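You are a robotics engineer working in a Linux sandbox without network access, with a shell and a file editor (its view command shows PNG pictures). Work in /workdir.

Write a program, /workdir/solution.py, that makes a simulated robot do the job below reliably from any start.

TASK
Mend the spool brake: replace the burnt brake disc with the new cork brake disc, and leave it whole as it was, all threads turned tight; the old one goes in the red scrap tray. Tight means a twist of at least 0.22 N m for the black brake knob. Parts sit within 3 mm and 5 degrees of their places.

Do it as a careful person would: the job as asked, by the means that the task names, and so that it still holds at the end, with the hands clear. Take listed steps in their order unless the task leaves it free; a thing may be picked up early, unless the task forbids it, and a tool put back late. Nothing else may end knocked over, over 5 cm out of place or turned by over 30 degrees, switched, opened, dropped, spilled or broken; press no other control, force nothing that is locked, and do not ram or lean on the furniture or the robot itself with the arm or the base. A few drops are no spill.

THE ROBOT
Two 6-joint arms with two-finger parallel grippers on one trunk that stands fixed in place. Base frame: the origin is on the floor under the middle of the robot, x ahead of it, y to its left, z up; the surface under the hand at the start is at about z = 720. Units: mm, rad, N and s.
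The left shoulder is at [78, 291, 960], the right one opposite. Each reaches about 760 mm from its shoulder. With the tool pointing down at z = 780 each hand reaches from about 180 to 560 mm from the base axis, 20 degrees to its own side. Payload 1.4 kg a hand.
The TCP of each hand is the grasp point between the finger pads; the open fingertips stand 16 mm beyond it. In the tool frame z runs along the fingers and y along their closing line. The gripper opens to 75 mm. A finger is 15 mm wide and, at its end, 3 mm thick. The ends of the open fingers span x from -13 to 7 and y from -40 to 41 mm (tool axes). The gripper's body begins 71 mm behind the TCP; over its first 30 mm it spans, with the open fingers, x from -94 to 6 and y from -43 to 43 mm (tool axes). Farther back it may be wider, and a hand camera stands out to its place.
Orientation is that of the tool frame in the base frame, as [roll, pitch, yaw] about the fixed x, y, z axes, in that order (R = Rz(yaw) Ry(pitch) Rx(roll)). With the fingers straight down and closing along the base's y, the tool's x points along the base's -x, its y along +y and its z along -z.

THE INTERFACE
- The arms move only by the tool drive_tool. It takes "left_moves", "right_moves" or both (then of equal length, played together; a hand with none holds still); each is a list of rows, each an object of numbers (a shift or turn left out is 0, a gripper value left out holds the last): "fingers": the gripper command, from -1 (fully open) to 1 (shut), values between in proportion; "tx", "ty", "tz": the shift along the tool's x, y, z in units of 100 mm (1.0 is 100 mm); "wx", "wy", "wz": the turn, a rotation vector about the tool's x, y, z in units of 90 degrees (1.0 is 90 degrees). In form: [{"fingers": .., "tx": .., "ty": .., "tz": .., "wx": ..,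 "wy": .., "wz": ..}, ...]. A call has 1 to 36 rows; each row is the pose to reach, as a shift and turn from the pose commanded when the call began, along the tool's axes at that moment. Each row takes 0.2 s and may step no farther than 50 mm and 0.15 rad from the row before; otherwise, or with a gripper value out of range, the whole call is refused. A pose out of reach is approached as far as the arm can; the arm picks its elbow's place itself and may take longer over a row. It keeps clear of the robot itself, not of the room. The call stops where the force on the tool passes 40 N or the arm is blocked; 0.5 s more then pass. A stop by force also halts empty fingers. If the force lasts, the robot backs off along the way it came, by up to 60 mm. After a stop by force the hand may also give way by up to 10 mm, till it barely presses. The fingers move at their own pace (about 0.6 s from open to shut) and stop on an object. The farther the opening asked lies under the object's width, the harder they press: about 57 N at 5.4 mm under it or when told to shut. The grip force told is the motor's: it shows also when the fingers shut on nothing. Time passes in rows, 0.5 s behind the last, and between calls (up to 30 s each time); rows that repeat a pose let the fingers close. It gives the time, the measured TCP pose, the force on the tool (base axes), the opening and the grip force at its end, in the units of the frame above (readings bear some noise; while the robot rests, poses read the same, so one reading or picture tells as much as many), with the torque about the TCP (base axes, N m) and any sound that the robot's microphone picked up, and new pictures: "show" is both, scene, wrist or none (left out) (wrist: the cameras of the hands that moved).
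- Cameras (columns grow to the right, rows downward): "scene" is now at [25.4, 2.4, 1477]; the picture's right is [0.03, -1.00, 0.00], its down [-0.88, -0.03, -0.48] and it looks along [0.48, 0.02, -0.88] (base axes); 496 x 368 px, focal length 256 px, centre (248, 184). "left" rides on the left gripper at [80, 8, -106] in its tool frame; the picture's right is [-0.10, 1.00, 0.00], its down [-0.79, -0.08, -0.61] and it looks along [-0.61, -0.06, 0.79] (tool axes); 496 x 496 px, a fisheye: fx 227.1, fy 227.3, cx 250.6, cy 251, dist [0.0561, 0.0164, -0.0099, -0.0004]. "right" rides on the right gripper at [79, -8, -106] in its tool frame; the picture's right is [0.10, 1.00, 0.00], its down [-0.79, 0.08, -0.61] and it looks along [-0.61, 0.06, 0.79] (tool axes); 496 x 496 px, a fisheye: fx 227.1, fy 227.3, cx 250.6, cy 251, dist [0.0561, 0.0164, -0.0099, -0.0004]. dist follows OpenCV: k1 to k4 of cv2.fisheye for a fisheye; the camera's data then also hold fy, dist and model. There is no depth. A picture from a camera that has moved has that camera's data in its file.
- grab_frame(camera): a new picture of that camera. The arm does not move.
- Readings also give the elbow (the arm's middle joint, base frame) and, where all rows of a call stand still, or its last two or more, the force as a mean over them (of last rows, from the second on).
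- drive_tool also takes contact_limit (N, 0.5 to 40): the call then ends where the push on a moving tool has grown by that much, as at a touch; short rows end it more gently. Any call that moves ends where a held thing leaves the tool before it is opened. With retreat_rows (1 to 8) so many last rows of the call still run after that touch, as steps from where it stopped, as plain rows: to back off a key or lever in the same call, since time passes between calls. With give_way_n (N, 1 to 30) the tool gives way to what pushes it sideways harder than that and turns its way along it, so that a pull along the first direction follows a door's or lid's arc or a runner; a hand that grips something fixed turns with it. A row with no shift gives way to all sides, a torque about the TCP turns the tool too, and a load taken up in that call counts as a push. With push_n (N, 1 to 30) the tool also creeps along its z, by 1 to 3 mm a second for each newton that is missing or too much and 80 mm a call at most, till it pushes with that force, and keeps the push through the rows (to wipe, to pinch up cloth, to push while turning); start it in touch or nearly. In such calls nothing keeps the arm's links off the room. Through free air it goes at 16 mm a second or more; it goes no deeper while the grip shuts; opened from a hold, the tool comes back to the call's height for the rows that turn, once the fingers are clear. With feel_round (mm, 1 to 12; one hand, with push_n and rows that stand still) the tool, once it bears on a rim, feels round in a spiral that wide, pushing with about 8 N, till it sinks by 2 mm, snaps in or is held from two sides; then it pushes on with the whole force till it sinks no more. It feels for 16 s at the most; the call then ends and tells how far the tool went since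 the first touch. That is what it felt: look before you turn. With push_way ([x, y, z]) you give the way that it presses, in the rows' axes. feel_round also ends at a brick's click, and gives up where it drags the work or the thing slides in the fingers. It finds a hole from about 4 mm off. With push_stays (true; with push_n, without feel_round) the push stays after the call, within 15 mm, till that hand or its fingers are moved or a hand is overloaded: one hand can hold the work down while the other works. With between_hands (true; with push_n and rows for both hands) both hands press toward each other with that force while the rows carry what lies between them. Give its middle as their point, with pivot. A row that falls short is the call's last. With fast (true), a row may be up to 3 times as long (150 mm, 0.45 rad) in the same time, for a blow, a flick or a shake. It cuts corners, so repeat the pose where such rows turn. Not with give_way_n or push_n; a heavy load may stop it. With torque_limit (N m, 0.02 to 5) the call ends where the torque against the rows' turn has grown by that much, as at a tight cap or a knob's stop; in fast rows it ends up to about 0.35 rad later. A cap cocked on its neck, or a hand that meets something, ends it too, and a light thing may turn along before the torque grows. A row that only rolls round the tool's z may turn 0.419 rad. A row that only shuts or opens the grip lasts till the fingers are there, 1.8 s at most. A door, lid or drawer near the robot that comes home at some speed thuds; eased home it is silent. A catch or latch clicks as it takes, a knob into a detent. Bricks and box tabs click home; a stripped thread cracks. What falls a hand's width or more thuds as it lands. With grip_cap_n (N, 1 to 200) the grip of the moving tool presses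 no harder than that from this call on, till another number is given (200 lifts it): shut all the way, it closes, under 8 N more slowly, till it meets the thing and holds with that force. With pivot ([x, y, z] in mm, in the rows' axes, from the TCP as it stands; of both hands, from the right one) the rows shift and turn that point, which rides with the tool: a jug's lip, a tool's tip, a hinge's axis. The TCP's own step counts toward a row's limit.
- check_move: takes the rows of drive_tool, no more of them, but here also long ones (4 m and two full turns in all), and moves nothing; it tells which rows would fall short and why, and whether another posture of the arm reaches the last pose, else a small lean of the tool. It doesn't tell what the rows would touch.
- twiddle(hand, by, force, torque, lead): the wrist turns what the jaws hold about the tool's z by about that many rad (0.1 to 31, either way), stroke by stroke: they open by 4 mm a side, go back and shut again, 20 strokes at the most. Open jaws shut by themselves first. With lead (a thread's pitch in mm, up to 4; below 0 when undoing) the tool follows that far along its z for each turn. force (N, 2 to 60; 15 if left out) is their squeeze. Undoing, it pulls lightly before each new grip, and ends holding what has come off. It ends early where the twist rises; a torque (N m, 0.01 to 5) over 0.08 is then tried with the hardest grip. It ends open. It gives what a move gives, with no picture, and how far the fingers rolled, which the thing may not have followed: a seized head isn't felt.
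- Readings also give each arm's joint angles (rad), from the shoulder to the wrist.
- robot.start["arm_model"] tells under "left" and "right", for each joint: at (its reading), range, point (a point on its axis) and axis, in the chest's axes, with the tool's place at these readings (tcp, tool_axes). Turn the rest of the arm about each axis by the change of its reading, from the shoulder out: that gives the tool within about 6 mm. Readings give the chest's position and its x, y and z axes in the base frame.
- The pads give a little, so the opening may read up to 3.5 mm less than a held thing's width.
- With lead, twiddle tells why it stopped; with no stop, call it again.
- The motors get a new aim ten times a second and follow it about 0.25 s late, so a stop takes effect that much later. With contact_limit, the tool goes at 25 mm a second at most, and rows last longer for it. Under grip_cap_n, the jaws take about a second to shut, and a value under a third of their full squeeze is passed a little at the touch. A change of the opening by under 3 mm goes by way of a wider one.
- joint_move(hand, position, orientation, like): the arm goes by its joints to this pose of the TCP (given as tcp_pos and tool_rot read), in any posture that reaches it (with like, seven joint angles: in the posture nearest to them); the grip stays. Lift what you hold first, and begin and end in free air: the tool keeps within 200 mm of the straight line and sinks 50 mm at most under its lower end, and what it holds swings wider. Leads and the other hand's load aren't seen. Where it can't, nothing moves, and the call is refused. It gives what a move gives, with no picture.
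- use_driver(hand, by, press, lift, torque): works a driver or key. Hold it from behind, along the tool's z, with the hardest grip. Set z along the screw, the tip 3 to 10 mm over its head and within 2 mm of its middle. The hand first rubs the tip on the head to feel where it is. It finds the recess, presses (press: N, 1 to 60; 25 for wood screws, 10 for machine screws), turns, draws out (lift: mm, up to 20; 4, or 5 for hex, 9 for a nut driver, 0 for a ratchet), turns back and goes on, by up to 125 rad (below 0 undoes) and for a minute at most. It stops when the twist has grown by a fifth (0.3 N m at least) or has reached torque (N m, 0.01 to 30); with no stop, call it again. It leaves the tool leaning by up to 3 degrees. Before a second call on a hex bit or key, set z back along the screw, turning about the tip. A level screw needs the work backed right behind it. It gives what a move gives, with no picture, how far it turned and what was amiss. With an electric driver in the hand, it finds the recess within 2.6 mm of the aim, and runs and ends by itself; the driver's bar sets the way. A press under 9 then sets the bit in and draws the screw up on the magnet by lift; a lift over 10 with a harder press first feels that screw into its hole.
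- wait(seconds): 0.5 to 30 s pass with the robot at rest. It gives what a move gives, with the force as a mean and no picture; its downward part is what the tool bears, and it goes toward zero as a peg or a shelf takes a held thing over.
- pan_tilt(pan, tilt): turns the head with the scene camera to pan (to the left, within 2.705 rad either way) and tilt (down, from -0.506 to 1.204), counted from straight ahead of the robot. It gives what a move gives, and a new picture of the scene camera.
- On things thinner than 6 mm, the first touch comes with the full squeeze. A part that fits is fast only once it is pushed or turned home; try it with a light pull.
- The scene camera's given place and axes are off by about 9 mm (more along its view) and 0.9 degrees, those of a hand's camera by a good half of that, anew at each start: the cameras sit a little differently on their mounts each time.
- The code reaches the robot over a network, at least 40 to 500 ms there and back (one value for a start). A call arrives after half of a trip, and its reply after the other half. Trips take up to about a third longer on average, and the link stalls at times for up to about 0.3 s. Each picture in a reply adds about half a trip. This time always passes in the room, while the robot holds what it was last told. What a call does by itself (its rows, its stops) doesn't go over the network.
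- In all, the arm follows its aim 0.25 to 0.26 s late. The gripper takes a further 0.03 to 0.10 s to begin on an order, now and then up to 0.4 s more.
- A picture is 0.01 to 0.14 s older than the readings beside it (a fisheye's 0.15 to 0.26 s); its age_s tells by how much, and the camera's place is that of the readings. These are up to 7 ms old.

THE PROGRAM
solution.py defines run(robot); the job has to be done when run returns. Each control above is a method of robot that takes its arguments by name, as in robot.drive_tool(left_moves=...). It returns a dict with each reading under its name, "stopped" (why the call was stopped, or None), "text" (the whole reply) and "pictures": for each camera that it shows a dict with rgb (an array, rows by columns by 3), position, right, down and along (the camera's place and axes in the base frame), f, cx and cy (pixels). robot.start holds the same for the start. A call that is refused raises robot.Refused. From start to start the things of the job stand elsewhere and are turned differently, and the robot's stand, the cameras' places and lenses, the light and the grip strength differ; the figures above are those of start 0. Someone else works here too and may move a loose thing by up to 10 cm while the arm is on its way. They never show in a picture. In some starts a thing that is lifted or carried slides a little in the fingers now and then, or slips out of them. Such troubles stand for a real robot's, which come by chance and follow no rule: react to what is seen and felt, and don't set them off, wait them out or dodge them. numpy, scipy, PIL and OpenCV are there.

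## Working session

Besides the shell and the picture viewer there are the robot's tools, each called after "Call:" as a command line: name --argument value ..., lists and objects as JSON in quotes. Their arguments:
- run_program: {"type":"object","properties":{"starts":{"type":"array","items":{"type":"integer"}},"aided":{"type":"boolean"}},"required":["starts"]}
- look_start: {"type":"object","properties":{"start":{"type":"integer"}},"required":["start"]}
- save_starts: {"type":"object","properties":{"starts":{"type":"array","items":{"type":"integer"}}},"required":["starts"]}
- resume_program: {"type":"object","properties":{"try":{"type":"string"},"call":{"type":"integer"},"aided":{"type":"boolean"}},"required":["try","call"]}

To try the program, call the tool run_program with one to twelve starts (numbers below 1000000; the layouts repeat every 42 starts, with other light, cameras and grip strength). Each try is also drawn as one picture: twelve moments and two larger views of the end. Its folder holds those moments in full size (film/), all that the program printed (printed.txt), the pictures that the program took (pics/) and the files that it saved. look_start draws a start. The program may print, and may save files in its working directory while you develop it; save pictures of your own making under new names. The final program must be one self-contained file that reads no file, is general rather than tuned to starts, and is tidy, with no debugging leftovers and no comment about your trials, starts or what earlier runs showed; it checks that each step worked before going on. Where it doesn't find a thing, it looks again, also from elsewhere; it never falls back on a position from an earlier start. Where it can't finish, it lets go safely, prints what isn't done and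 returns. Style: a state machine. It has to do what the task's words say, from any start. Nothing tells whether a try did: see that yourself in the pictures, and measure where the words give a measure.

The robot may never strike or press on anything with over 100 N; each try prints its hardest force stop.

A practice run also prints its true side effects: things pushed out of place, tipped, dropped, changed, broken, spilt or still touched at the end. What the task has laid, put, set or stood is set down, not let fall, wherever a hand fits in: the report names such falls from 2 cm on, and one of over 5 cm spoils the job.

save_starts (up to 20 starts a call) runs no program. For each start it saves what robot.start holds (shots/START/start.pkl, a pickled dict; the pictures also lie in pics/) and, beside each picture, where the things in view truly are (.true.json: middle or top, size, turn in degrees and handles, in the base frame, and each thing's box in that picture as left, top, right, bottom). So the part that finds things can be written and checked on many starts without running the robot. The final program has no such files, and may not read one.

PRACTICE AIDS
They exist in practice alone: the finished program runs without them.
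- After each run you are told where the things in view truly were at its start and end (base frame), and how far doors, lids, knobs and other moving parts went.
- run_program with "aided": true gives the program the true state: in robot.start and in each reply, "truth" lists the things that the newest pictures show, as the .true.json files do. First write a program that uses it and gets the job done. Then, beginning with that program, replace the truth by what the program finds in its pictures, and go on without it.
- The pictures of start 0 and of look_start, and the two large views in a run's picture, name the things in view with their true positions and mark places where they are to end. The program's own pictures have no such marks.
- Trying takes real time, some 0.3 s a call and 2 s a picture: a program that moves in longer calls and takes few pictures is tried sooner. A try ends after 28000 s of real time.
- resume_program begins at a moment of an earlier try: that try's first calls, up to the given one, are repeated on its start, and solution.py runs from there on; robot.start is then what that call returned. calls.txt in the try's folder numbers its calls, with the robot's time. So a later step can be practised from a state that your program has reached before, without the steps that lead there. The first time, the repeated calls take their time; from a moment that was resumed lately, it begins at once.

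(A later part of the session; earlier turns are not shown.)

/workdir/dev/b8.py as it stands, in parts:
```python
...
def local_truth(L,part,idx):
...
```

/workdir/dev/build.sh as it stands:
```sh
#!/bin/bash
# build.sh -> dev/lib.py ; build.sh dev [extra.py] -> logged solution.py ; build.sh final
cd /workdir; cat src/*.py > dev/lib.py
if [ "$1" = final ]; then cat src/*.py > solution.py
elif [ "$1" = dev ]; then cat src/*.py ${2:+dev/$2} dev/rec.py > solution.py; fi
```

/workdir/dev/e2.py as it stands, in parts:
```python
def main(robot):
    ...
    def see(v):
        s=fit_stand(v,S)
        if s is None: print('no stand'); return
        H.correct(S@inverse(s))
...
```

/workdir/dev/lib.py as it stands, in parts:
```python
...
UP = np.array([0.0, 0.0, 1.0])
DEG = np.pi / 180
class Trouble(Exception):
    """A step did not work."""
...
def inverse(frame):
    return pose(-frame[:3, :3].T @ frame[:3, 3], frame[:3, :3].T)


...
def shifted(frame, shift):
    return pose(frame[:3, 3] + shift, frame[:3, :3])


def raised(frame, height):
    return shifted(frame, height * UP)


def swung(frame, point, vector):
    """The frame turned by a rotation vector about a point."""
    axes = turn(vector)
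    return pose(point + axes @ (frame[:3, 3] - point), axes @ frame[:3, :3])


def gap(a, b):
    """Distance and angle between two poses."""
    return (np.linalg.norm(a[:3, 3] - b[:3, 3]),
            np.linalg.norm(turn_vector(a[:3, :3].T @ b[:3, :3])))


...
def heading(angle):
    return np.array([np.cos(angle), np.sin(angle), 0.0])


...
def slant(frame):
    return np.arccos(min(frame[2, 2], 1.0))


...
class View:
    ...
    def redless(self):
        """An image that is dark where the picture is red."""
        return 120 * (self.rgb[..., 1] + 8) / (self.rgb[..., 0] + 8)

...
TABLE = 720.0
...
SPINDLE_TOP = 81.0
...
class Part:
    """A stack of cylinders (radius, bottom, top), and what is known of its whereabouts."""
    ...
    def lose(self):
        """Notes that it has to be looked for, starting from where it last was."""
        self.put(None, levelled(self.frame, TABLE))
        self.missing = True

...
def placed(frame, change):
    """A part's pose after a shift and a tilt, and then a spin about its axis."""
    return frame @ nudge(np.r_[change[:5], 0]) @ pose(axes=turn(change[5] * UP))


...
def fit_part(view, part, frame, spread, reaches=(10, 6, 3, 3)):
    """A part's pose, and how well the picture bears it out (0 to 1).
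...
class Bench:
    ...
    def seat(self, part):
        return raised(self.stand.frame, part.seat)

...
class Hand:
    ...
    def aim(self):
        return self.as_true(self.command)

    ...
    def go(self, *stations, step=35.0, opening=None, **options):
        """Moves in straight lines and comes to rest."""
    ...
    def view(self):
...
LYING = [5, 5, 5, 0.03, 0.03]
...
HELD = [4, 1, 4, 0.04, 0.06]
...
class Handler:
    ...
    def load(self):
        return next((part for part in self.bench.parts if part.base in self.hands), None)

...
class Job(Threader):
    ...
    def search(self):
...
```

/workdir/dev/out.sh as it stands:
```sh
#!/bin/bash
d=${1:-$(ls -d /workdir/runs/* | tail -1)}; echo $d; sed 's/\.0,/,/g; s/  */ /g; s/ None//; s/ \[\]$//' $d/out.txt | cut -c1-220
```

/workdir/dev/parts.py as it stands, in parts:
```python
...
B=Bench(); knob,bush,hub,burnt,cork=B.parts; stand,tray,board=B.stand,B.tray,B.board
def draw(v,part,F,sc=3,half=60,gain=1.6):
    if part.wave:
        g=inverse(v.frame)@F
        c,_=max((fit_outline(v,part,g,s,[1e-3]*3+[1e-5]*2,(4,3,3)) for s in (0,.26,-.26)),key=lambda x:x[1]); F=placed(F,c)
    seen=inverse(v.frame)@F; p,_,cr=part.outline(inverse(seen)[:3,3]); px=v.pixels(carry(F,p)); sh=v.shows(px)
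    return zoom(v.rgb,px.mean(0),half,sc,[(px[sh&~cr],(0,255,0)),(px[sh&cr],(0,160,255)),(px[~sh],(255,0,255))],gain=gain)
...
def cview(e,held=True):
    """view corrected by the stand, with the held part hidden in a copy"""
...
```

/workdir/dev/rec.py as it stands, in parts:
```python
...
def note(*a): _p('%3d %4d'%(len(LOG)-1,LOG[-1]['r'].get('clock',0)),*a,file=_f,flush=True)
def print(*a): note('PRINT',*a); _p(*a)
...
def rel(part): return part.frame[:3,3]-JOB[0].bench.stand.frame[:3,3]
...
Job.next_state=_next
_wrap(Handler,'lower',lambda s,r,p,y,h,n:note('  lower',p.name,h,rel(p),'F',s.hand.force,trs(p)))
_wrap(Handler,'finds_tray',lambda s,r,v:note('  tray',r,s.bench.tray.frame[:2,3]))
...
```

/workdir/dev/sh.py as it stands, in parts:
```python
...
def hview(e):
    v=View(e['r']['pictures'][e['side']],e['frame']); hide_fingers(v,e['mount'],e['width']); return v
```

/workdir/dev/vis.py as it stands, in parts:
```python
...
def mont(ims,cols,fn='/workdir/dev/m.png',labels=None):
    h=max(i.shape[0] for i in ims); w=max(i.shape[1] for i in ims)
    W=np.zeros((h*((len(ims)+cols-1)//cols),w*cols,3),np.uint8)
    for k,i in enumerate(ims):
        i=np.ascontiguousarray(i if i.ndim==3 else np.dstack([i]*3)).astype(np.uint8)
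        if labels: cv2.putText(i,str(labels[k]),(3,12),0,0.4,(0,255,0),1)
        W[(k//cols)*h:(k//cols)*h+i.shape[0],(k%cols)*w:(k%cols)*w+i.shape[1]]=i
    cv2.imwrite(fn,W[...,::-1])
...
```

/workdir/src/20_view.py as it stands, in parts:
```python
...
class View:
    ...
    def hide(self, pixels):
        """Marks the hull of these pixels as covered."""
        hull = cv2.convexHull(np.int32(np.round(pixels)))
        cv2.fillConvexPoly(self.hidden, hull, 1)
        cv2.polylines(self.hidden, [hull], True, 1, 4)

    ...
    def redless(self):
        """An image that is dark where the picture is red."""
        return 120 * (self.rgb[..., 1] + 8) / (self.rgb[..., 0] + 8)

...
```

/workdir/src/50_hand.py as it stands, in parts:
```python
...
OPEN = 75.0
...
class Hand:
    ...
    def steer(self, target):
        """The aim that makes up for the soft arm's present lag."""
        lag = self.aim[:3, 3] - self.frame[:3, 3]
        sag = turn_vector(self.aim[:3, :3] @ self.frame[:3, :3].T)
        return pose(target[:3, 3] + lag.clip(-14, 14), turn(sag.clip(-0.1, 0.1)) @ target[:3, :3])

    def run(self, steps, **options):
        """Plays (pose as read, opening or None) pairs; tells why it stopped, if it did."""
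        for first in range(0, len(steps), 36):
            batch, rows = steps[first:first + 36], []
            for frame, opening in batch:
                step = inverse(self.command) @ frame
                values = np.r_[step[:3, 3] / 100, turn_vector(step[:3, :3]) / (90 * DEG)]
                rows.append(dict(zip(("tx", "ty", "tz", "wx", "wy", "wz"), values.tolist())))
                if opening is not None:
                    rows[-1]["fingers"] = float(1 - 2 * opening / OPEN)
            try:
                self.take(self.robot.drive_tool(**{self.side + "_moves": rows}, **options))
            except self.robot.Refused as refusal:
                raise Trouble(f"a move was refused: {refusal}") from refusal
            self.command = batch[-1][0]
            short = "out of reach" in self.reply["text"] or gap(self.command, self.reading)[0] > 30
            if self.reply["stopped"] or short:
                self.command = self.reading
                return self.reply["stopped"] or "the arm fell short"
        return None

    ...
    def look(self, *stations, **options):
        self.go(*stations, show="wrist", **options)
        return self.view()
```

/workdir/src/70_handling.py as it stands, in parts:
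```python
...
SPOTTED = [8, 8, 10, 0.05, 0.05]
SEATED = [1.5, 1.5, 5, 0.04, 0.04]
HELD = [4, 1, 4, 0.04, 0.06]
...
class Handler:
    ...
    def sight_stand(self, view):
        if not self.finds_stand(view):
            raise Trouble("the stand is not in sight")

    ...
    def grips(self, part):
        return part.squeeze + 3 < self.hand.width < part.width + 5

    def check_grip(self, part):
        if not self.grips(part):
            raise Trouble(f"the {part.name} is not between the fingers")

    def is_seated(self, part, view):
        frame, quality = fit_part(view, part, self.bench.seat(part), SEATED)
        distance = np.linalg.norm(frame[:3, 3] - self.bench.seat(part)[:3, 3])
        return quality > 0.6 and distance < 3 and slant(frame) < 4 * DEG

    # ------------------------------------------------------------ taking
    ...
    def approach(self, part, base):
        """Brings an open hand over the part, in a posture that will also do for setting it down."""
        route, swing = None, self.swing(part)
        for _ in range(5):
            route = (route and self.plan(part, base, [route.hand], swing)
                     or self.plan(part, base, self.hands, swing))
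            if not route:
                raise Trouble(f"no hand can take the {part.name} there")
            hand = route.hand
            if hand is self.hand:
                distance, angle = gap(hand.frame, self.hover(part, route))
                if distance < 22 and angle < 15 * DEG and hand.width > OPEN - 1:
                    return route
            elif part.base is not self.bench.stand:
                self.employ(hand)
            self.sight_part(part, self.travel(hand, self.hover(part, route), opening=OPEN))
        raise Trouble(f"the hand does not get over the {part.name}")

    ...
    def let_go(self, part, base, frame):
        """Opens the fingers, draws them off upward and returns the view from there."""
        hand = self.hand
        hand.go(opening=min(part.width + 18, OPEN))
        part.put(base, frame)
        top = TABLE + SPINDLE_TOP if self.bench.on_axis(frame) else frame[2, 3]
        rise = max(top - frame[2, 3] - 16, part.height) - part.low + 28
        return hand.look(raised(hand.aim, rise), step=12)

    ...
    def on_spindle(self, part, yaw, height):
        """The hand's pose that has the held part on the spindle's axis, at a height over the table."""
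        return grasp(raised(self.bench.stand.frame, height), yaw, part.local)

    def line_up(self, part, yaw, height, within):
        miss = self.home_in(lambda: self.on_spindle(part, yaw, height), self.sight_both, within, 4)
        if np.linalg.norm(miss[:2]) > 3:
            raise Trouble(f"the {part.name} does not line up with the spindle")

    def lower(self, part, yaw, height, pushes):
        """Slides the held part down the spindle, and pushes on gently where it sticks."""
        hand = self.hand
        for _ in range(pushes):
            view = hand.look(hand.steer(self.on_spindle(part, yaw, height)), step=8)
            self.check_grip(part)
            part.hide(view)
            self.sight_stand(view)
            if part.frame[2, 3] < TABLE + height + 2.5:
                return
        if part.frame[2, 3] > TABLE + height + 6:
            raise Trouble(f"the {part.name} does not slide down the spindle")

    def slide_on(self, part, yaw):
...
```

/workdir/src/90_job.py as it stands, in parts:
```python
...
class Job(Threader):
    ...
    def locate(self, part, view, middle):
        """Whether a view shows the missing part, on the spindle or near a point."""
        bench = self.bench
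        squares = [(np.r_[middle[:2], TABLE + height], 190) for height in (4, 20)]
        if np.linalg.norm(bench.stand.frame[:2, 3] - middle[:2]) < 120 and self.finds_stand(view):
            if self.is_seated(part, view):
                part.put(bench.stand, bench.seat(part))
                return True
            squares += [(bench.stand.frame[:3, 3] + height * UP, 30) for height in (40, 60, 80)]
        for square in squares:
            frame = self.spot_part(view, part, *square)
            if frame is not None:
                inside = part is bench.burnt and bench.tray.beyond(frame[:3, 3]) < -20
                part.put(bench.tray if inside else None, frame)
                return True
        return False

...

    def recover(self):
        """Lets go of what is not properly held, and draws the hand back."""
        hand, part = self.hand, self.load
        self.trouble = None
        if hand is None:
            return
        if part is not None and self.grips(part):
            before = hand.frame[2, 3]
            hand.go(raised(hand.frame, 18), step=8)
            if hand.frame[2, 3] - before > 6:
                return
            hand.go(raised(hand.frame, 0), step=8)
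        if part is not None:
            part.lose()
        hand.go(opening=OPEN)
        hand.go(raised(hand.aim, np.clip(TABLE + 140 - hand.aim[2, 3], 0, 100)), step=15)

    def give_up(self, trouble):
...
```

```bash
cd /workdir && dev/build.sh && cat > dev/d1.py <<'E'
from b8 import *
import re,lib
cases=[]
for d in sorted(glob.glob('/workdir/runs/01[45]_start*')):
    idx=[(int(l.split()[0]),re.search(r'seated (\w+( disc)?)',l).group(1),l) for l in open(d+'/out.txt') if 'seated' in l and 'TRUE' in l]
    if not idx: continue
    r,s=re.search(r'(\d+)_start(\d+)',d).groups(); L=load(r,s)
    for i,n,l in idx[:9]: cases.append((r,s,i,n,L[i],l[l.index('TRUE'):].strip()))
def lin(self,view):
    if self.colour is not is_red: return ndimage.grey_opening(view.bright, 5)
    return view.rgb[...,1]-0.25*view.rgb[...,0]
old=Part.contrast
for r,s,i,n,e,t in cases:
    P=[p for p in B.parts if p.name==n][0]; v,_=cview(e)
    if v is None: print(r,s,i,'no stand'); continue
    stand.frame=e['stand']; seat=B.seat(P); o=''
    for con,sp in ((old,[1.5,1.5,5,.04,.04]),(old,[.3,.3,5,.005,.005]),(lin,[1.5,1.5,5,.04,.04]),(lin,[.3,.3,5,.005,.005])):
        if con is lin and n!='bush': continue
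        Part.contrast=con
        F,q=fit_part(v,P,seat,sp); o+=' | q%.2f %s s%.1f'%(q,F[:3,3]-seat[:3,3],slant(F)/DEG)
    Part.contrast=old
    print(r,s,i,n,o,t)
E
cd dev && python3 d1.py
```

```text
014 42 83 hub  | q0.95 [-0.0  0.8 -1.0] s1.4 | q0.95 [ 0.0  0.6 -1.5] s0.4 TRUE [1, 0, 24] t0 y-126
014 51 160 cork disc  | q0.87 [ 0.7 -0.6 -1.5] s4.6 | q0.86 [ 0.4 -0.1 -0.0] s0.1 TRUE [0, 0, 18] t0 y-144
014 51 180 hub  | q1.00 [ 0.1  0.4 -0.3] s0.2 | q1.00 [ 0.1  0.4 -0.2] s0.1 TRUE [0, 0, 24] t0 y-35
014 51 199 bush  | q0.97 [-1.5 -0.9  2.3] s2.7 | q0.93 [-0.7  0.0  1.1] s0.1 | q0.88 [-0.3  0.6  0.3] s0.2 | q0.86 [-0.4  0.4  0.6] s0.1 TRUE [0, 0, 60] t0 y-65
014 51 307 knob  | q0.83 [ 0.1  0.7  0.2] s1.4 | q0.83 [-0.1  0.2 -0.2] s0.2 TRUE [0, 0, 72] t0 y-27
015 42 146 cork disc  | q0.76 [-1.0  1.2  2.0] s1.6 | q0.76 [-0.5  0.7  1.1] s0.5 TRUE [0, 1, 18] t0 y-130
015 42 162 hub  | q0.85 [-0.1  0.1 -0.0] s0.1 | q0.85 [-0.1  0.1 -0.0] s0.1 TRUE [0, 0, 24] t0 y-129
015 42 180 bush  | q0.92 [-1.9  2.2  2.0] s4.9 | q0.85 [-0.1  0.2 -0.5] s0.2 | q0.82 [-0.3  0.6  0.2] s1.1 | q0.81 [ 0.1  0.2 -0.4] s0.0 TRUE [0, 1, 60] t0 y-134
015 42 183 bush  | q0.95 [-3.0  2.7  3.4] s1.8 | q0.89 [-0.2  0.5 -1.4] s0.1 | q0.85 [-1.3  1.1  0.8] s0.8 | q0.85 [-0.2  0.1 -1.3] s0.1 TRUE [0, 1, 60] t0 y-134
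015 42 199 bush  | q0.95 [-2.0  2.6  2.4] s5.5 | q0.88 [-0.1  0.4 -0.6] s0.2 | q0.84 [-0.7  0.8  0.3] s1.8 | q0.86 [-0.0  0.1 -0.8] s0.1 TRUE [0, 1, 60] t0 y-133
015 42 202 bush  | q0.92 [-3.2  2.8  3.2] s1.6 | q0.85 [-0.4  0.4 -1.8] s0.1 | q0.84 [-2.0  2.0  2.1] s0.4 | q0.82 [-0.2  0.4 -1.3] s0.1 TRUE [0, 1, 60] t0 y-133
015 42 218 bush  | q0.95 [-1.4  2.4  1.9] s5.0 | q0.89 [ 0.1  0.6 -0.6] s0.2 | q0.81 [-1.0  2.1  1.7] s3.3 | q0.80 [ 0.2  0.5 -0.5] s0.1 TRUE [0, 1, 60] t0 y-133
015 42 221 bush  | q0.93 [-3.0  3.1  3.5] s1.6 | q0.88 [-0.1  0.7 -1.6] s0.1 | q0.87 [-0.6  0.8 -0.2] s2.4 | q0.86 [ 0.0  0.3 -1.4] s0.1 TRUE [0, 1, 60] t0 y-133
015 42 237 bush  | q0.95 [-1.6  2.8  2.4] s5.4 | q0.87 [ 0.1  0.7 -0.5] s0.1 | q0.84 [-0.9  2.6  2.1] s3.8 | q0.79 [ 0.4  0.7 -0.5] s0.1 TRUE [0, 1, 60] t0 y-133
015 50 139 cork disc  | q0.81 [-1.4  1.5  1.8] s1.2 | q0.81 [-0.7  1.0  0.6] s0.9 TRUE [-1, 0, 18] t0 y-120
015 64 144 cork disc  | q0.84 [-0.9  0.6  0.8] s1.5 | q0.83 [-0.7  0.5  0.4] s0.8 TRUE [0, 0, 18] t0 y-116
015 64 161 hub  | q0.37 [ 5.6  4.7  1.4] s16.8 | q0.31 [  0.4   0.2  10.9] s0.2 TRUE [-3, -2, 62] t14 y-130
015 64 173 hub  | q0.98 [ 0.5 -0.3  0.0] s0.4 | q0.98 [ 0.4 -0.4  0.0] s0.1 TRUE [0, 0, 24] t0 y-131
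015 64 190 bush  | q0.91 [-1.3 -1.7  1.6] s1.9 | q0.89 [-0.1 -0.8  0.3] s0.1 | q0.94 [ 0.5 -0.4  0.0] s0.9 | q0.92 [ 0.3 -0.6  0.2] s0.1 TRUE [0, 0, 60] t0 y-130
015 75 228 cork disc  | q0.84 [ 0.6 -0.1  1.2] s3.4 | q0.84 [ 0.5 -0.1  1.0] s0.0 TRUE [0, 0, 18] t0 y-135
```

```bash
cd /workdir && for d in 014_start51 015_start64 015_start42 015_start75; do echo == $d; grep -h "load bush\|part bush\|STATE.*bush\|STATE fit_knob\|STATE park_hub" runs/$d/out.txt | head -22 | cut -c1-150; done
```

```text
== 014_start51
 68  261 STATE park_bush
 73  274    load bush q1.00 w 30.8 [ 0.9  0.  24. ] 10.1 at [ 0.1 -0.6 99.6] TRUE [-1, -2, 101] t1 y-65
 74  278    load bush q1.00 w 30.6 [ 1.1  0.  23.3] 12.2 at [197.4 -51.9  50.8] TRUE [188, -43, 54] t4 y-91
 77  284    part bush q1.00 [197.9 -56.5  -2.1] slant 1.5 TRUE [188, -47, 0] t0 y-91
 77  284 STATE park_hub
180  533 STATE fit_bush
181  537    part bush q1.00 [200.7 -56.4   2.3] slant 1.6 TRUE [188, -47, 0] t0 y-91
182  540    part bush q1.00 [199.8 -56.2   1.9] slant 1.6 TRUE [188, -47, 0] t0 y-91
183  541    part bush q1.00 [198.9 -55.4   2.2] slant 1.9 TRUE [188, -47, 0] t0 y-91
184  543    part bush q1.00 [198.1 -53.7   2.6] slant 1.8 TRUE [188, -47, 0] t0 y-91
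185  544    part bush q1.00 [198.2 -53.4   2.4] slant 2.2 TRUE [188, -47, 0] t0 y-91
186  546    part bush q1.00 [198.4 -53.2   2.9] slant 1.8 TRUE [188, -47, 0] t0 y-91
188  550    load bush q1.00 w 30.4 [ 1.   0.  21.2] 12.3 at [198.2 -52.5  35.4] TRUE [187, -46, 33] t0 y-91
189  553    load bush q1.00 w 30.4 [ 1.1 -0.  21.4] 11.4 at [ -1.7   1.1 100.7] TRUE [-4, -1, 97] t0 y-65
190  555    load bush q1.00 w 30.4 [ 1.6 -0.  20.6] 12.1 at [-2.2 -1.7 90.4] TRUE [-3, 0, 90] t1 y-64
191  556    load bush q1.00 w 30.4 [ 1.3  0.  21.1] 11.6 at [ 1.6  2.  89.5] TRUE [2, 2, 90] t0 y-64
192  558    load bush q1.00 w 30.4 [ 1.5  0.  20.9] 11.8 at [ 0.3 -0.3 89. ] TRUE [1, 0, 89] t1 y-64
193  560    load bush q1.00 w 30.4 [ 3.7 -0.2 18.1] 12.7 at [-0.6 -1.4 75.1] TRUE [1, 0, 73] t1 y-64
194  562    load bush q1.00 w 30.4 [ 3.4 -0.2 18.5] 12.0 at [-0.1 -0.6 70.5] TRUE [2, 1, 69] t0 y-65
195  563    load bush q1.00 w 30.4 [ 3.2 -0.2 18.8] 11.7 at [-0.1 -0.5 68.4] TRUE [1, 1, 68] t0 y-65
196  565    load bush q1.00 w 30.4 [ 3.4 -0.2 18.5] 12.5 at [-1.2 -1.1 67.5] TRUE [1, 0, 67] t1 y-65
197  567    load bush q0.94 w 30.4 [ 2.4 -0.  19. ] 13.0 at [-0.6 -1.  61.5] TRUE [0, 0, 60] t0 y-65
== 015_start64
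 97  350 STATE park_bush
103  364    load bush q0.99 w 30.5 [ 2.4  0.2 25.2] 18.8 at [ 1.2 -0.9 95.6] TRUE [-1, -1, 97] t1 y-128
104  368    load bush q1.00 w 30.5 [ 3.3  0.2 23.7] 20.5 at [ 96.4 -94.   41.1] TRUE [93, -89, 43] t1 y-143
107  374    part bush q1.00 [101.  -93.   -1.7] slant 0.9 TRUE [97, -88, 0] t0 y-143
107  374 STATE park_hub
173  537 STATE fit_bush
174  541    part bush q0.25 [ 105.3 -152.8    0. ] slant 1.0 TRUE [101, -158, 0] t0 y-152
175  543    part bush q0.85 [ 105.5 -165.    -1.7] slant 1.3 TRUE [101, -158, 0] t0 y-152
176  545    part bush q0.79 [ 105.3 -165.6   -1.9] slant 1.3 TRUE [101, -158, 0] t0 y-152
177  547    part bush q0.77 [ 105.4 -165.5   -1.8] slant 1.5 TRUE [101, -158, 0] t0 y-152
178  549    part bush q0.42 [ 104.6 -165.    -1.1] slant 1.2 TRUE [101, -158, 0] t0 y-152
180  553    load bush q1.00 w 29.9 [ 3.   0.1 22.5] 18.7 at [ 103.1 -167.3   23.7] TRUE [98, -161, 26] t1 y-152
181  557    load bush q0.99 w 29.9 [ 2.6  0.1 23.5] 16.8 at [-2.1  0.5 92.2] TRUE [-4, -2, 92] t1 y-131
182  559    load bush q1.00 w 29.9 [ 2.6  0.1 23.3] 18.4 at [ 1.6  2.8 95.4] TRUE [0, 2, 97] t0 y-131
183  561    load bush q0.99 w 29.9 [ 3.5  0.  22.4] 17.5 at [-3.5 -2.2 86.2] TRUE [-5, -2, 86] t1 y-131
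184  563    load bush q0.98 w 29.9 [ 2.3  0.1 23.9] 17.0 at [ 2.2  1.8 90.3] TRUE [-1, 2, 92] t1 y-130
185  566    load bush q0.98 w 29.9 [ 2.9  0.1 23.3] 17.0 at [-2.   0.1 89. ] TRUE [-4, 0, 90] t1 y-130
190  574 STATE fit_knob
== 015_start42
 93  346 STATE park_bush
 98  361    load bush q0.99 w 30.5 [ 0.5 -0.6 26.9] 17.0 at [ 0.8 -1.6 93.8] TRUE [-1, 2, 97] t1 y-134
 99  365    load bush q1.00 w 30.5 [ 1.4 -0.4 25.3] 19.4 at [97.6 93.1 47.3] TRUE [93, 91, 51] t2 y-118
102  371    part bush q0.99 [103.3  93.2  -2.7] slant 1.4 TRUE [99, 90, 0] t0 y-117
102  371 STATE park_hub
162  527 STATE fit_bush
163  530    part bush q0.99 [103.1  95.8  -2.5] slant 2.7 TRUE [99, 90, 0] t0 y-117
164  533    part bush q0.98 [103.3  95.   -1.8] slant 2.3 TRUE [99, 90, 0] t0 y-117
165  536    part bush q0.98 [102.5  93.9  -1.7] slant 2.7 TRUE [99, 90, 0] t0 y-117
166  538    part bush q0.99 [102.2  93.4  -1.6] slant 2.6 TRUE [99, 90, 0] t0 y-117
167  540    part bush q0.98 [101.5  92.4  -1. ] slant 2.9 TRUE [99, 90, 0] t0 y-117
168  542    part bush q0.98 [101.2  92.7  -1.1] slant 2.8 TRUE [99, 90, 0] t0 y-117
169  545    part bush q0.98 [102.4  93.1  -1.4] slant 2.2 TRUE [99, 90, 0] t0 y-117
170  547    part bush q0.98 [101.9  95.3  -2.7] slant 2.5 TRUE [99, 90, 0] t0 y-117
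172  551    load bush q1.00 w 30.8 [ 4.3 -0.2 22. ] 19.1 at [97.7 93.9 22.5] TRUE [93, 90, 25] t1 y-117
173  554    load bush q0.94 w 30.8 [ 3.3 -0.5 23.5] 18.1 at [ -1.9   1.2 101.5] TRUE [-4, 4, 103] t1 y-134
174  556    load bush q0.96 w 30.8 [ 3.5 -0.5 23.2] 18.7 at [ 2.1 -2.5 97.2] TRUE [1, 1, 99] t2 y-134
175  558    load bush q0.93 w 30.8 [ 3.5 -0.5 23.5] 16.4 at [ 0.  -0.8 88.9] TRUE [-2, 2, 92] t2 y-134
176  560    load bush q0.96 w 30.8 [ 3.7 -0.5 23.1] 16.8 at [-0.   1.  88.9] TRUE [-1, 3, 92] t2 y-134
183  573 STATE fit_bush
184  576    part bush q0.95 [-5.9 -2.5 66.3] slant 7.0 TRUE [0, 1, 60] t0 y-134
185  578    part bush q0.95 [-6.4 -2.3 66.2] slant 6.5 TRUE [0, 1, 60] t0 y-134
== 015_start75
179  655 STATE park_bush
185  671    load bush q0.79 w 30.6 [-1.  -0.3 30.2] 20.5 at [ 3.  -1.2 91.4] TRUE [-2, 1, 100] t1 y2
186  675    load bush q1.00 w 30.6 [ 1.  -0.2 23.1] 14.6 at [128.8  33.3  54.4] TRUE [124, 32, 55] t7 y12
189  683    part bush q0.99 [138.1  28.5  -1.1] slant 1.1 TRUE [136, 28, 0] t0 y12
189  683 STATE park_hub
```

```bash
cd /workdir && cat > dev/d2.py <<'E'
from b8 import *
import re
def mk(k):
    def lin(self,view):
        if self.colour is not is_red: return ndimage.grey_opening(view.bright, 5)
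        return view.redless() if k is None else view.rgb[...,1]-k*view.rgb[...,0]
    return lin
for r,s,idx,tab in ((14,51,range(189,197),range(181,187)),(15,64,range(181,189),range(174,179)),(15,42,range(173,179),range(163,171)),(15,75,range(185,186),(189,))):
    L=load(r,s); F,sd=local_truth(L,bush,idx); print(r,s,F[:3,3],sd)
    for k in (None,0.25,0.4,0.6):
        Part.contrast=mk(k); E=[];Q=[];T=[]
        for i in idx:
            e=L[i]
            if 'side' not in e: continue
            v=hview(e); H=e['frame']@inverse(e['mount'])
            R,q=fit_part(v,bush,placed(H@F,np.array([1.5,0.5,-1.5,0.04,0.03,0])),HELD); E.append((inverse(F)@inverse(H)@R)[:3,3]);Q.append(q)
        for i in tab:
            e=L[i]; v=hview(e); R,q=fit_part(v,bush,L[i+1]['parts']['bush'] if 'parts' in L[i+1] else e['parts']['bush'],LYING); T.append(np.r_[R[2,3]-720,q*100])
        print('  ',k,'held',np.mean(E,0),np.std(E,0),'q',np.min(Q).round(2),'table z,q',np.mean(T,0),np.min(T,0))
E
cd dev && python3 d2.py
```

```text
14 51 [ 2.9 -0.2 19.1] 1.1348975924740383
   None held [ 0.6  0.1 -0.5] [ 1.1  0.1  0.9] q 0.98 table z,q [  2.4  99.8] [  1.9  99.7]
   0.25 held [ 2.7  0.3 -1.8] [ 1.1  0.1  1.0] q 0.83 table z,q [  3.0  99.9] [  2.5  99.9]
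   0.4 held [ 2.7  0.4 -1.8] [ 1.1  0.1  1.0] q 0.89 table z,q [  2.9  99.9] [  2.5  99.9]
   0.6 held [ 2.1  0.3 -1.3] [ 0.5  0.1  0.5] q 0.98 table z,q [  2.8  99.9] [  2.3  99.9]
15 64 [  4.3   0.7  21.7] 0.3467248587034032
   None held [ 0.1 -0.7  0.2] [ 2.3  0.1  1.6] q 0.88 table z,q [-1.3 81.4] [-2.0 67.2]
   0.25 held [ 1.0 -0.6  0.0] [ 0.7  0.2  0.8] q 0.83 table z,q [-0.6 82.0] [-1.3 67.5]
   0.4 held [ 1.5 -0.6 -0.3] [ 1.4  0.1  1.1] q 0.89 table z,q [-0.6 82.0] [-1.4 67.6]
   0.6 held [ 1.0 -0.6  0.1] [ 0.5  0.0  0.4] q 0.95 table z,q [-0.8 81.7] [-1.5 67.6]
15 42 [  5.4   0.8  20.0] 0.34603597246201256
   None held [ 0.4 -1.0 -0.8] [ 3.3  0.4  2.4] q 0.93 table z,q [-1.7 98.3] [-2.7 97.8]
   0.25 held [ 0.0 -0.8 -0.1] [ 1.0  0.3  0.6] q 0.75 table z,q [-1.0 99.9] [-2.1 99.6]
   0.4 held [ 0.8 -1.0 -0.7] [ 1.0  0.2  0.9] q 0.88 table z,q [-1.1 99.9] [-2.2 99.7]
   0.6 held [ 0.7 -1.1 -0.6] [ 0.2  0.1  0.1] q 0.94 table z,q [-1.3 99.9] [-2.4 99.7]
15 75 [  1.5   0.4  20.9] 3.8134483775850885e-09
   None held [ 4.7 -0.6 -8.5] [ 0.0  0.0  0.0] q 0.79 table z,q [-1.1 99.5] [-1.1 99.5]
   0.25 held [-0.6 -0.5 -0.4] [ 0.0  0.0  0.0] q 0.77 table z,q [  0.0  99.7] [  0.0  99.7]
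   0.4 held [-0.6 -0.5 -0.5] [ 0.0  0.0  0.0] q 0.75 table z,q [-0.1 99.6] [-0.1 99.6]
   0.6 held [-0.4 -0.5 -0.6] [ 0.0  0.0  0.0] q 0.73 table z,q [-0.3 99.3] [-0.3 99.3]
```

```bash
cd /workdir && cat > dev/d3.py <<'E'
from b8 import *
L=load(15,64); ims=[]
for i in (174,175,177,178):
    e=L[i]; v=hview(e); F,q=fit_part(v,bush,L[178]['parts']['bush'],LYING); print(q); ims.append(draw(v,bush,F,sc=2,half=90,gain=1.2))
mont(ims,4)
E
cd dev && python3 d3.py
```

```text
0.9931026735038091
0.8453258575518243
0.7740103254754475
0.6721562749324197
```

View /workdir/dev/m.png

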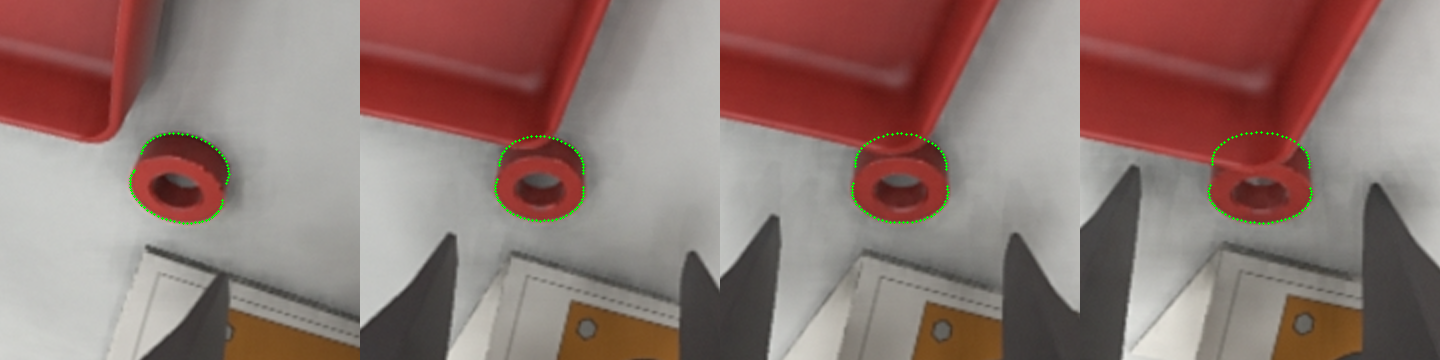

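```bash
cd /workdir && grep -rl "reach" runs/*/printed.txt runs/*/calls.txt 2>/dev/null | head; grep -rh "reach" runs/*/printed.txt | cut -c1-250 | head -5; cat > solution.py <<'E'
import numpy as np
def show(r):
    print(np.round(r['left_tcp_pos']), np.round(r['left_tool_rot'],2), r['stopped'], [l for l in r['text'].split('\n') if not l.startswith(('left_','right_','chest','head','clock'))])
def run(robot):
    show(robot.drive_tool(left_moves=[{'tx':0}]))
    show(robot.drive_tool(left_moves=[{'tx':-0.25*k} for k in range(1,25)]))
    show(robot.drive_tool(left_moves=[{'tx':0.25*k} for k in range(1,5)]))
    show(robot.drive_tool(left_moves=[{'tx':0.25*k} for k in range(1,5)]))
    show(robot.drive_tool(left_moves=[{'tx':0.25*k} for k in range(1,5)]))
    show(robot.drive_tool(left_moves=[{'wz':0.15*k} for k in range(1,25)]))
    show(robot.drive_tool(left_moves=[{'wz':-0.1*k} for k in range(1,5)]))
    show(robot.drive_tool(left_moves=[{'wz':-0.1*k} for k in range(1,5)]))
E
```

```text
runs/005_start0/printed.txt
{'stopped': None, 'text': "right hand would fall short: row 1, 2 (row 1: the arm can't take that pose from this posture; short by 218.0 mm and 0.0 rad; another posture of the arm reaches the last pose)", 'right hand would fall short': "row 1, 2 (row 
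```

Call:
run_program --starts '[0]' --aided true

```text
start 0: the program ran to its end; ended at 12 s after 8 calls; force stops 0; side effects: none; picture: runs/016_start0/film.png
truly, at the start (base frame, mm): orange spindle stand middle [416.0, -6.0, 761.0], turned -130.0 degrees; new cork brake disc middle [339.0, 273.0, 745.0], turned -89.0 degrees; grey spool hub middle [416.0, -6.0, 762.0], turned -130.0 degrees; red spring bush middle [416.0, -6.0, 786.0], turned -130.0 degrees; black brake knob middle [416.0, -6.0, 804.0], turned -130.0 degrees; brake scrap top [429.0, -202.0, 724.0], turned -93.0 degrees; red scrap tray middle [429.0, -202.0, 735.0], turned -93.0 degrees; peg board middle [365.0, 231.0, 735.0], turned -89.0 degrees; blue work t-shirt middle [382.0, -442.0, 768.0]; spool brake leaflet middle [680.0, -71.0, 853.0], turned -100.0 degrees; grey laundry tray middle [360.0, -450.0, 750.0], turned 180.0 degrees
truly, at the end (base frame, mm): orange spindle stand middle [416.0, -6.0, 761.0], turned -130.0 degrees; new cork brake disc middle [339.0, 273.0, 745.0], turned -89.0 degrees; grey spool hub middle [416.0, -6.0, 762.0], turned -130.0 degrees; red spring bush middle [416.0, -6.0, 786.0], turned -130.0 degrees; black brake knob middle [416.0, -6.0, 804.0], turned -130.0 degrees; brake scrap top [429.0, -202.0, 724.0], turned -93.0 degrees; red scrap tray middle [429.0, -202.0, 735.0], turned -93.0 degrees; peg board middle [365.0, 231.0, 735.0], turned -89.0 degrees; blue work t-shirt middle [382.0, -442.0, 768.0]; spool brake leaflet middle [680.0, -71.0, 853.0], turned -100.0 degrees; grey laundry tray middle [360.0, -450.0, 750.0], turned 180.0 degrees
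[ 297.  153. 1025.] [-3.14  0.   -3.14] None ["left joints allow a turn about the tool's z of: [2.618, -1.571]"]
[ 331.  152. 1024.] [-3.13  0.01  3.14] None ['left hand out of reach, approached as far as the arm can: row 2 (row 2: joint 4 at its end (1 is at the shoulder); short by 18.0 mm and 0.0 rad)', "left joints allow a turn about the tool's z of: [2.618, -1.571]"]
[ 231.  155. 1024.] [-3.14 -0.    3.14] None ["left joints allow a turn about the tool's z of: [2.793, -1.396]"]
[ 131.  150. 1023.] [-3.13  0.   -3.14] None ["left joints allow a turn about the tool's z of: [2.269, 0.0]"]
[ 122.  151. 1022.] [-3.13  0.    3.14] None ['left hand out of reach, approached as far as the arm can: row 1 (row 1: joint 4 at its end (1 is at the shoulder); short by 17.0 mm and 0.0 rad)', "left joints allow a turn about the tool's z of: [2.443, 0.0]"]
[ 122.  150. 1020.] [3.12 0.   0.55] None ['left hand out of reach, approached as far as the arm can: row 12 (row 12: joint 4 at its end (1 is at the shoulder); short by 3.0 mm and 0.244 rad)', "left joints allow a turn about the tool's z of: [0.0, -2.793]"]
[ 120.  153. 1019.] [3.13 0.   1.17] None ["left joints allow a turn about the tool's z of: [0.698, -2.269]"]
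[ 120.  153. 1018.] [3.14 0.01 1.79] None ["left joints allow a turn about the tool's z of: [1.396, -1.571]"]
```

```bash
cd /workdir && python3 - <<'E'
import re
def sub(f,a,b):
    s=open(f).read(); assert s.count(a)==1,(f,a,s.count(a)); open(f,'w').write(s.replace(a,b))
sub('src/50_hand.py','''            short = "out of reach" in self.reply["text"] or gap(self.command, self.reading)[0] > 30
            if self.reply["stopped"] or short:
''','''            if self.reply["stopped"] or "out of reach" in self.reply["text"]:
''')
sub('src/20_view.py','''        return 120 * (self.rgb[..., 1] + 8) / (self.rgb[..., 0] + 8)''','''        return self.rgb[..., 1] - 0.6 * self.rgb[..., 0]''')
f='src/70_handling.py'
sub(f,'SEATED = [1.5, 1.5, 5, 0.04, 0.04]','SEATED = [0.3, 0.3, 5, 0.005, 0.005]')
sub(f,'''    def is_seated(self, part, view):
        frame, quality = fit_part(view, part, self.bench.seat(part), SEATED)
        distance = np.linalg.norm(frame[:3, 3] - self.bench.seat(part)[:3, 3])
        return quality > 0.6 and distance < 3 and slant(frame) < 4 * DEG
''','''    def is_seated(self, part, view, rise=0.0):
        """Whether a view shows the part on the spindle, on its seat or so far over it."""
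        seat = raised(self.bench.seat(part), rise)
        frame, quality = fit_part(view, part, seat, SEATED)
        return quality > 0.55 and gap(frame, seat)[0] < 3.5
''')
sub(f,'hand.width > OPEN - 1:','hand.width > OPEN - 3:')
sub(f,'min(part.width + 18, OPEN)','min(part.width + 20, OPEN)')
sub(f,'''        """Slides the held part down the spindle, and pushes on gently where it sticks."""
        hand = self.hand
        for _ in range(pushes):
            view = hand.look(hand.steer(self.on_spindle(part, yaw, height)), step=8)
            self.check_grip(part)
            part.hide(view)
            self.sight_stand(view)
            if part.frame[2, 3] < TABLE + height + 2.5:
                return
        if part.frame[2, 3] > TABLE + height + 6:
            raise Trouble(f"the {part.name} does not slide down the spindle")
''','''        """Slides the held part down the spindle, and wiggles it where it sticks."""
        hand, stuck = self.hand, False
        for _ in range(4):
            goal = hand.steer(self.on_spindle(part, yaw, max(height, part.frame[2, 3] - TABLE - 18)))
            wiggle = [swung(shifted(goal, 4 * heading(angle)), part.frame[:3, 3], 0.1 * np.sin(angle) * UP)
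                      for angle in np.arange(6 * stuck) * 60 * DEG]
            before = part.frame[2, 3]
            view = hand.look(*wiggle, goal, step=8)
            self.check_grip(part)
            part.hide(view)
            self.sight_stand(view)
            if part.frame[2, 3] < TABLE + height + within:
                return
            stuck = part.frame[2, 3] > max(before - 8, TABLE + height + 6)
        if part.frame[2, 3] > TABLE + height + 6:
            raise Trouble(f"the {part.name} does not slide down the spindle")
''')
E
grep -n "lower\|slide_on" src/*.py; grep -h "lower" runs/015*/out.txt | cut -c1-160
```

```text
src/10_geometry.py:126:        upper, lower = elbow - shoulder, knuckle - elbow
src/10_geometry.py:127:        cosine = ((span @ span - upper @ upper - lower @ lower)
src/10_geometry.py:128:                  / (2 * np.linalg.norm(upper) * np.linalg.norm(lower)))
src/10_geometry.py:131:        bend = np.arccos(cosine) - angle_about(hinge, upper, lower)
src/10_geometry.py:132:        lift = angle_about(hinge, upper + turn(bend * hinge) @ lower, span)
src/70_handling.py:265:                (fit or self.slide_on)(part, give.yaw)
src/70_handling.py:311:    def lower(self, part, yaw, height, pushes):
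src/70_handling.py:329:    def slide_on(self, part, yaw):
src/70_handling.py:333:        self.lower(part, yaw, SPINDLE_TOP - 11, 1)
src/70_handling.py:335:            self.lower(part, yaw, part.seat + 14, 4)
src/70_handling.py:336:        self.lower(part, yaw, part.seat, 3)
134  464   lower cork disc 70.0 [ 2.2 -1.  71.5] F [ 0.3 -0.7  0.4] TRUE [2, -1, 72] t1 y-130
141  479   lower cork disc 70.0 [ 0.8 -2.5 72.2] F [0.4 0.  0.7] TRUE [1, -2, 73] t1 y-130
143  483   lower cork disc 32 [-0.8  0.5 25. ] F [-1.5  0.2 -0.4] TRUE [0, 1, 26] t1 y-129
144  485   lower cork disc 18 [-0.4  0.5 19.1] F [-0.7  0.4  1.1] TRUE [0, 1, 20] t1 y-130
158  519   lower hub 70.0 [ 0.4  0.3 71.1] F [-1.1 -0.3  0. ] TRUE [0, 1, 71] t1 y-129
159  521   lower hub 38 [-0.1 -0.2 37.2] F [-0.4  0.6 -0.5] TRUE [0, 1, 38] t0 y-129
160  523   lower hub 24 [ 0.3 -0.7 24.8] F [-0.2  0.4 -0.1] TRUE [0, 0, 25] t0 y-129
177  562   lower bush 70.0 [-0.4  0.6 69.1] F [ 0.6 -0.6  0.2] TRUE [-1, 3, 72] t2 y-134
178  564   lower bush 60 [ 1.2 -1.9 62.3] F [-0.8 -0.4  0.3] TRUE [0, 1, 65] t2 y-134
194  597   lower bush 70.0 [ 0.1 -0.8 64.8] F [ 1.  -1.2  0.3] TRUE [-1, 1, 68] t1 y-133
197  602   lower bush 60 [ 1.1 -1.6 61.9] F [-0.3 -0.3 -0.3] TRUE [0, 1, 65] t0 y-133
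214  638   lower bush 70.0 [ 0.  -0.6 71.9] F [-0.4 -0.5  0.5] TRUE [-1, 2, 75] t0 y-133
216  642   lower bush 60 [ 1.4 -1.3 60.4] F [ 1.7 -2.9  1.3] TRUE [0, 1, 63] t1 y-133
233  677   lower bush 70.0 [-0.2 -0.9 72.7] F [1.2 0.2 0.2] TRUE [-1, 1, 75] t1 y-133
235  680   lower bush 60 [ 1.2 -1.2 58.3] F [-3.9  2.8  0.3] TRUE [0, 1, 61] t1 y-133
253  718   lower bush 70.0 [-0.6 -0.2 70.1] F [ 0.4 -0.4  0.4] TRUE [-2, 2, 73] t0 y-133
255  722   lower bush 60 [ 1.4 -1.5 62.1] F [-2.7  2.7  1. ] TRUE [0, 1, 64] t0 y-133
273  759   lower bush 70.0 [ 1.6  1.9 70.7] F [-0.5  1.5 -0.4] TRUE [0, 4, 74] t2 y-130
274  761   lower bush 60 [ 1.4 -1.5 62.3] F [ 0.7 -0.9  1. ] TRUE [0, 1, 66] t2 y-131
289  791   lower bush 70.0 [-0.4 -1.2 66.8] F [ 1.6 -1.1 -0.1] TRUE [-1, 1, 69] t1 y-130
291  795   lower bush 60 [ 0.8 -1.8 62.1] F [1.1 0.5 0.8] TRUE [0, 0, 65] t1 y-130
310  835   lower bush 70.0 [ 1.5  1.7 70.1] F [ 0.   0.6 -0.1] TRUE [0, 4, 73] t2 y-128
312  839   lower bush 60 [ 1.5 -1.5 59.6] F [ 0.  -0.5  0.9] TRUE [0, 1, 63] t3 y-128
333  882   lower bush 70.0 [-1.6 -0.  66.6] F [ 1.6 -1.   0.9] TRUE [-3, 2, 70] t2 y-128
335  885   lower bush 60 [ 1.2 -1.4 61. ] F [ 0.  -0.7  0.1] TRUE [0, 1, 64] t1 y-128
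132  450   lower cork disc 70.0 [-0.5 -2.1 70.1] F [-1.8  1.8  0. ] TRUE [-4, -2, 72] t4 y-120
134  453   lower cork disc 32 [ 3.1 -0.9 29.6] F [ 2.4 -1.4 -0.1] TRUE [-1, 0, 32] t3 y-120
137  458   lower cork disc 18 [ 3.1 -0.8 20.4] F [-1.1  1.   1. ] TRUE [-1, 0, 23] t2 y-120
139  459   lower cork disc 70.0 [-0.8 -0.2 69.8] F [-0.3  0.1  0.4] TRUE [0, 0, 70] t1 y-116
140  462   lower cork disc 32 [-1.  -0.1 28.8] F [ 1.3 -0.4 -0.1] TRUE [0, 0, 29] t0 y-116
142  465   lower cork disc 18 [-0.4 -0.4 19.2] F [-0.8  0.3  0.7] TRUE [0, 0, 19] t0 y-116
169  530   lower hub 70.0 [ 0.6  0.1 70.6] F [ 0.4  0.3 -0.6] TRUE [1, 0, 70] t0 y-132
170  532   lower hub 38 [ 0.3 -0.3 37.4] F [ 0.2  0.1 -0.7] TRUE [0, 0, 37] t1 y-131
171  534   lower hub 24 [ 0.4 -0.4 24.4] F [-0.1  0.5 -0.2] TRUE [0, 0, 24] t0 y-131
186  568   lower bush 70.0 [-0.4  1.4 70.2] F [-1.5  0.6 -0.2] TRUE [-2, 1, 72] t1 y-130
188  571   lower bush 60 [ 1.4  0.4 59.7] F [0.4 0.6 0.7] TRUE [0, 0, 61] t1 y-130
222  775   lower cork disc 70.0 [-0.4  2.  70. ] F [-2.  1.  1.] TRUE [0, 2, 68] t4 y-135
223  778   lower cork disc 32 [ 0.3  0.1 32.1] F [-0.2  0.  -1. ] TRUE [0, 0, 30] t4 y-135
226  783   lower cork disc 18 [ 0.2  0.2 21.1] F [-1.6  0.8  3. ] TRUE [0, 0, 20] t5 y-135
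```

```bash
cd /workdir && python3 - <<'E'
import re
def sub(f,a,b):
    s=open(f).read(); assert s.count(a)==1,(f,a,s.count(a)); open(f,'w').write(s.replace(a,b))
f='src/70_handling.py'
s=open(f).read(); i=s.index('    def lower(self')
s=s[:i]+'''    def lower(self, part, yaw):
        """Slides the held part down the spindle, step by step, and wiggles it where it sticks."""
        hand, sticking = self.hand, 0
        for _ in range(12):
            left = part.frame[2, 3] - TABLE - part.seat
            if left < (6 if sticking else 2.5):
                return
            if sticking > 3:
                break
            goal = hand.steer(self.on_spindle(part, yaw, part.seat + max(left - 20, -1)))
            wiggle = [swung(shifted(goal, 4 * heading(angle)), part.frame[:3, 3], 0.1 * np.sin(angle) * UP)
                      for angle in np.arange(6 if sticking else 0) * 60 * DEG]
            before = part.frame[2, 3]
            view = hand.look(*wiggle, goal, step=8)
            self.check_grip(part)
            part.hide(view)
            self.sight_stand(view)
            sticking = sticking + 1 if before - part.frame[2, 3] < 0.3 * min(left, 20) else 0
        raise Trouble(f"the {part.name} does not slide down the spindle")

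    def slide_on(self, part, yaw):
        """Lowers the held part along the spindle and leaves it on its seat."""
        bench = self.bench
        self.line_up(part, yaw, SPINDLE_TOP + 10, 2.0)
        self.lower(part, yaw)
        view = self.let_go(part, bench.stand, bench.seat(part))
        self.sight_stand(view)
        if not self.is_seated(part, view):
            part.lose()
            raise Trouble(f"the {part.name} is not on its seat")
'''
open(f,'w').write(s)
f='src/90_job.py'
sub(f,'''            if self.is_seated(part, view):
                part.put''','''            if any(self.is_seated(part, view, rise) for rise in ((0, 5, 10) if part is bench.knob else (0,))):
                part.put''')
sub(f,'''        if part is not None and self.grips(part):
            before = hand.frame[2, 3]
            hand.go(raised(hand.frame, 18), step=8)
            if hand.frame[2, 3] - before > 6:
                return
            hand.go(raised(hand.frame, 0), step=8)
        if part is not None:
            part.lose()
''','''        if part is not None:
            if self.grips(part) and self.comes_free():
                return
            part.lose()
''')
sub(f,'''    def recover(self):''','''    def comes_free(self):
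        """Pulls lightly upward; tells whether the hand rises, and slackens if not."""
        hand, before = self.hand, self.hand.frame[2, 3]
        while hand.frame[2, 3] < before + 10:
            if hand.aim[2, 3] > hand.frame[2, 3] + 18:
                hand.go(hand.frame, step=8)
                return False
            hand.go(raised(hand.aim, 8), step=8)
        return True

    def recover(self):''')
sub('dev/rec.py',"lambda s,r,p,y,h,n:note('  lower',p.name,h,rel(p)","lambda s,r,p,y:note('  lower',p.name,rel(p)")
E
dev/build.sh; grep -n "tray\|TROUBLE" runs/015_start75/out.txt | cut -c1-160 | head -30
```

```text
191:205  729   tray True [541.7  25.6]
193:208  737 TROUBLE the burnt disc is not where it was
220:233  798 TROUBLE the hand does not get over the hub
227:240  811 TROUBLE the hand does not get over the hub
234:247  824 TROUBLE the hand does not get over the hub
241:254  837 TROUBLE the hand does not get over the hub
248:261  849 TROUBLE the hand does not get over the hub
255:268  862 TROUBLE the hand does not get over the hub
262:275  875 TROUBLE the hand does not get over the hub
269:282  888 TROUBLE the hand does not get over the hub
276:289  901 TROUBLE the hand does not get over the hub
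283:296  913 TROUBLE the hand does not get over the hub
```

```bash
cd /workdir && sed -n 186,198p runs/015_start75/out.txt | cut -c1-170; cat > dev/d4.py <<'E'
from b8 import *
L=load(15,75); ims=[]
for i in range(205,212):
    e=L[i]
    if 'side' not in e: continue
    v=hview(e); F,q=fit_part(v,burnt,e['parts']['burnt disc'],LYING); print(i,q,F[:3,3],e['parts']['burnt disc'][:3,3]); ims.append(draw(v,burnt,F,sc=1.5,half=120,gain=1.2))
mont(ims,4)
E
cd dev && python3 d4.py
```

```text
199  711  route burnt disc left lean 35.0 cost 8 veer 0 to [560.9  30.9] off [-18.9   3.1   1.4] [ 2.7 -0.4 -1.2] mount True
200  716   home miss [-1.6 -1.4 -3.1] F [-0.6 -0.2  1.4] lag [ 1.2  0.6 -2.6]
202  720   home miss [-1.   0.3 -0.5] F [-0.2  0.7  0.5] lag [ 1.9 -0.8 -3. ]
204  725    load burnt disc q0.71 w 54.6 [ 5.2  0.1 16.3] 36.1 at [-2.6  1.2 99.2] TRUE [-3, 1, 99] t1 y3
205  729    load burnt disc q0.54 w 54.6 [11.2  2.5 12.2] 43.7 at [ 165.9 -127.8   52.1] TRUE [173, -130, 50] t1 y-3
205  729   tray True [541.7  25.6]
208  737   let go burnt disc TRUE [163, -150, 4] t0 y-4
208  737 TROUBLE the burnt disc is not where it was
210  741 STATE search
211  744 STATE fit_cork_disc
212  749    part cork disc q0.99 [-210.1  230.4   21. ] slant 3.1 TRUE [-205, 218, 22] t0 y-45
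213  752    part cork disc q0.99 [-210.3  229.4   20.4] slant 5.2 TRUE [-205, 218, 22] t0 y-45
213  752  route cork disc left lean -26.0 cost 38 veer -25 to [389. 167.] off [-17.9   5.4   0.9] [ 2.5 -0.  -1. ] mount True
205 0.5922194307231538 [ 560.6   33.6  768.8] [ 560.3   33.7  772.4]
208 0.581098631340733 [ 549.2   13.6  727.9] [ 547.2   19.4  726.5]
211 0.9996094148259195 [ 549.4   23.2  720.4] [ 547.2   19.4  720.0]
```

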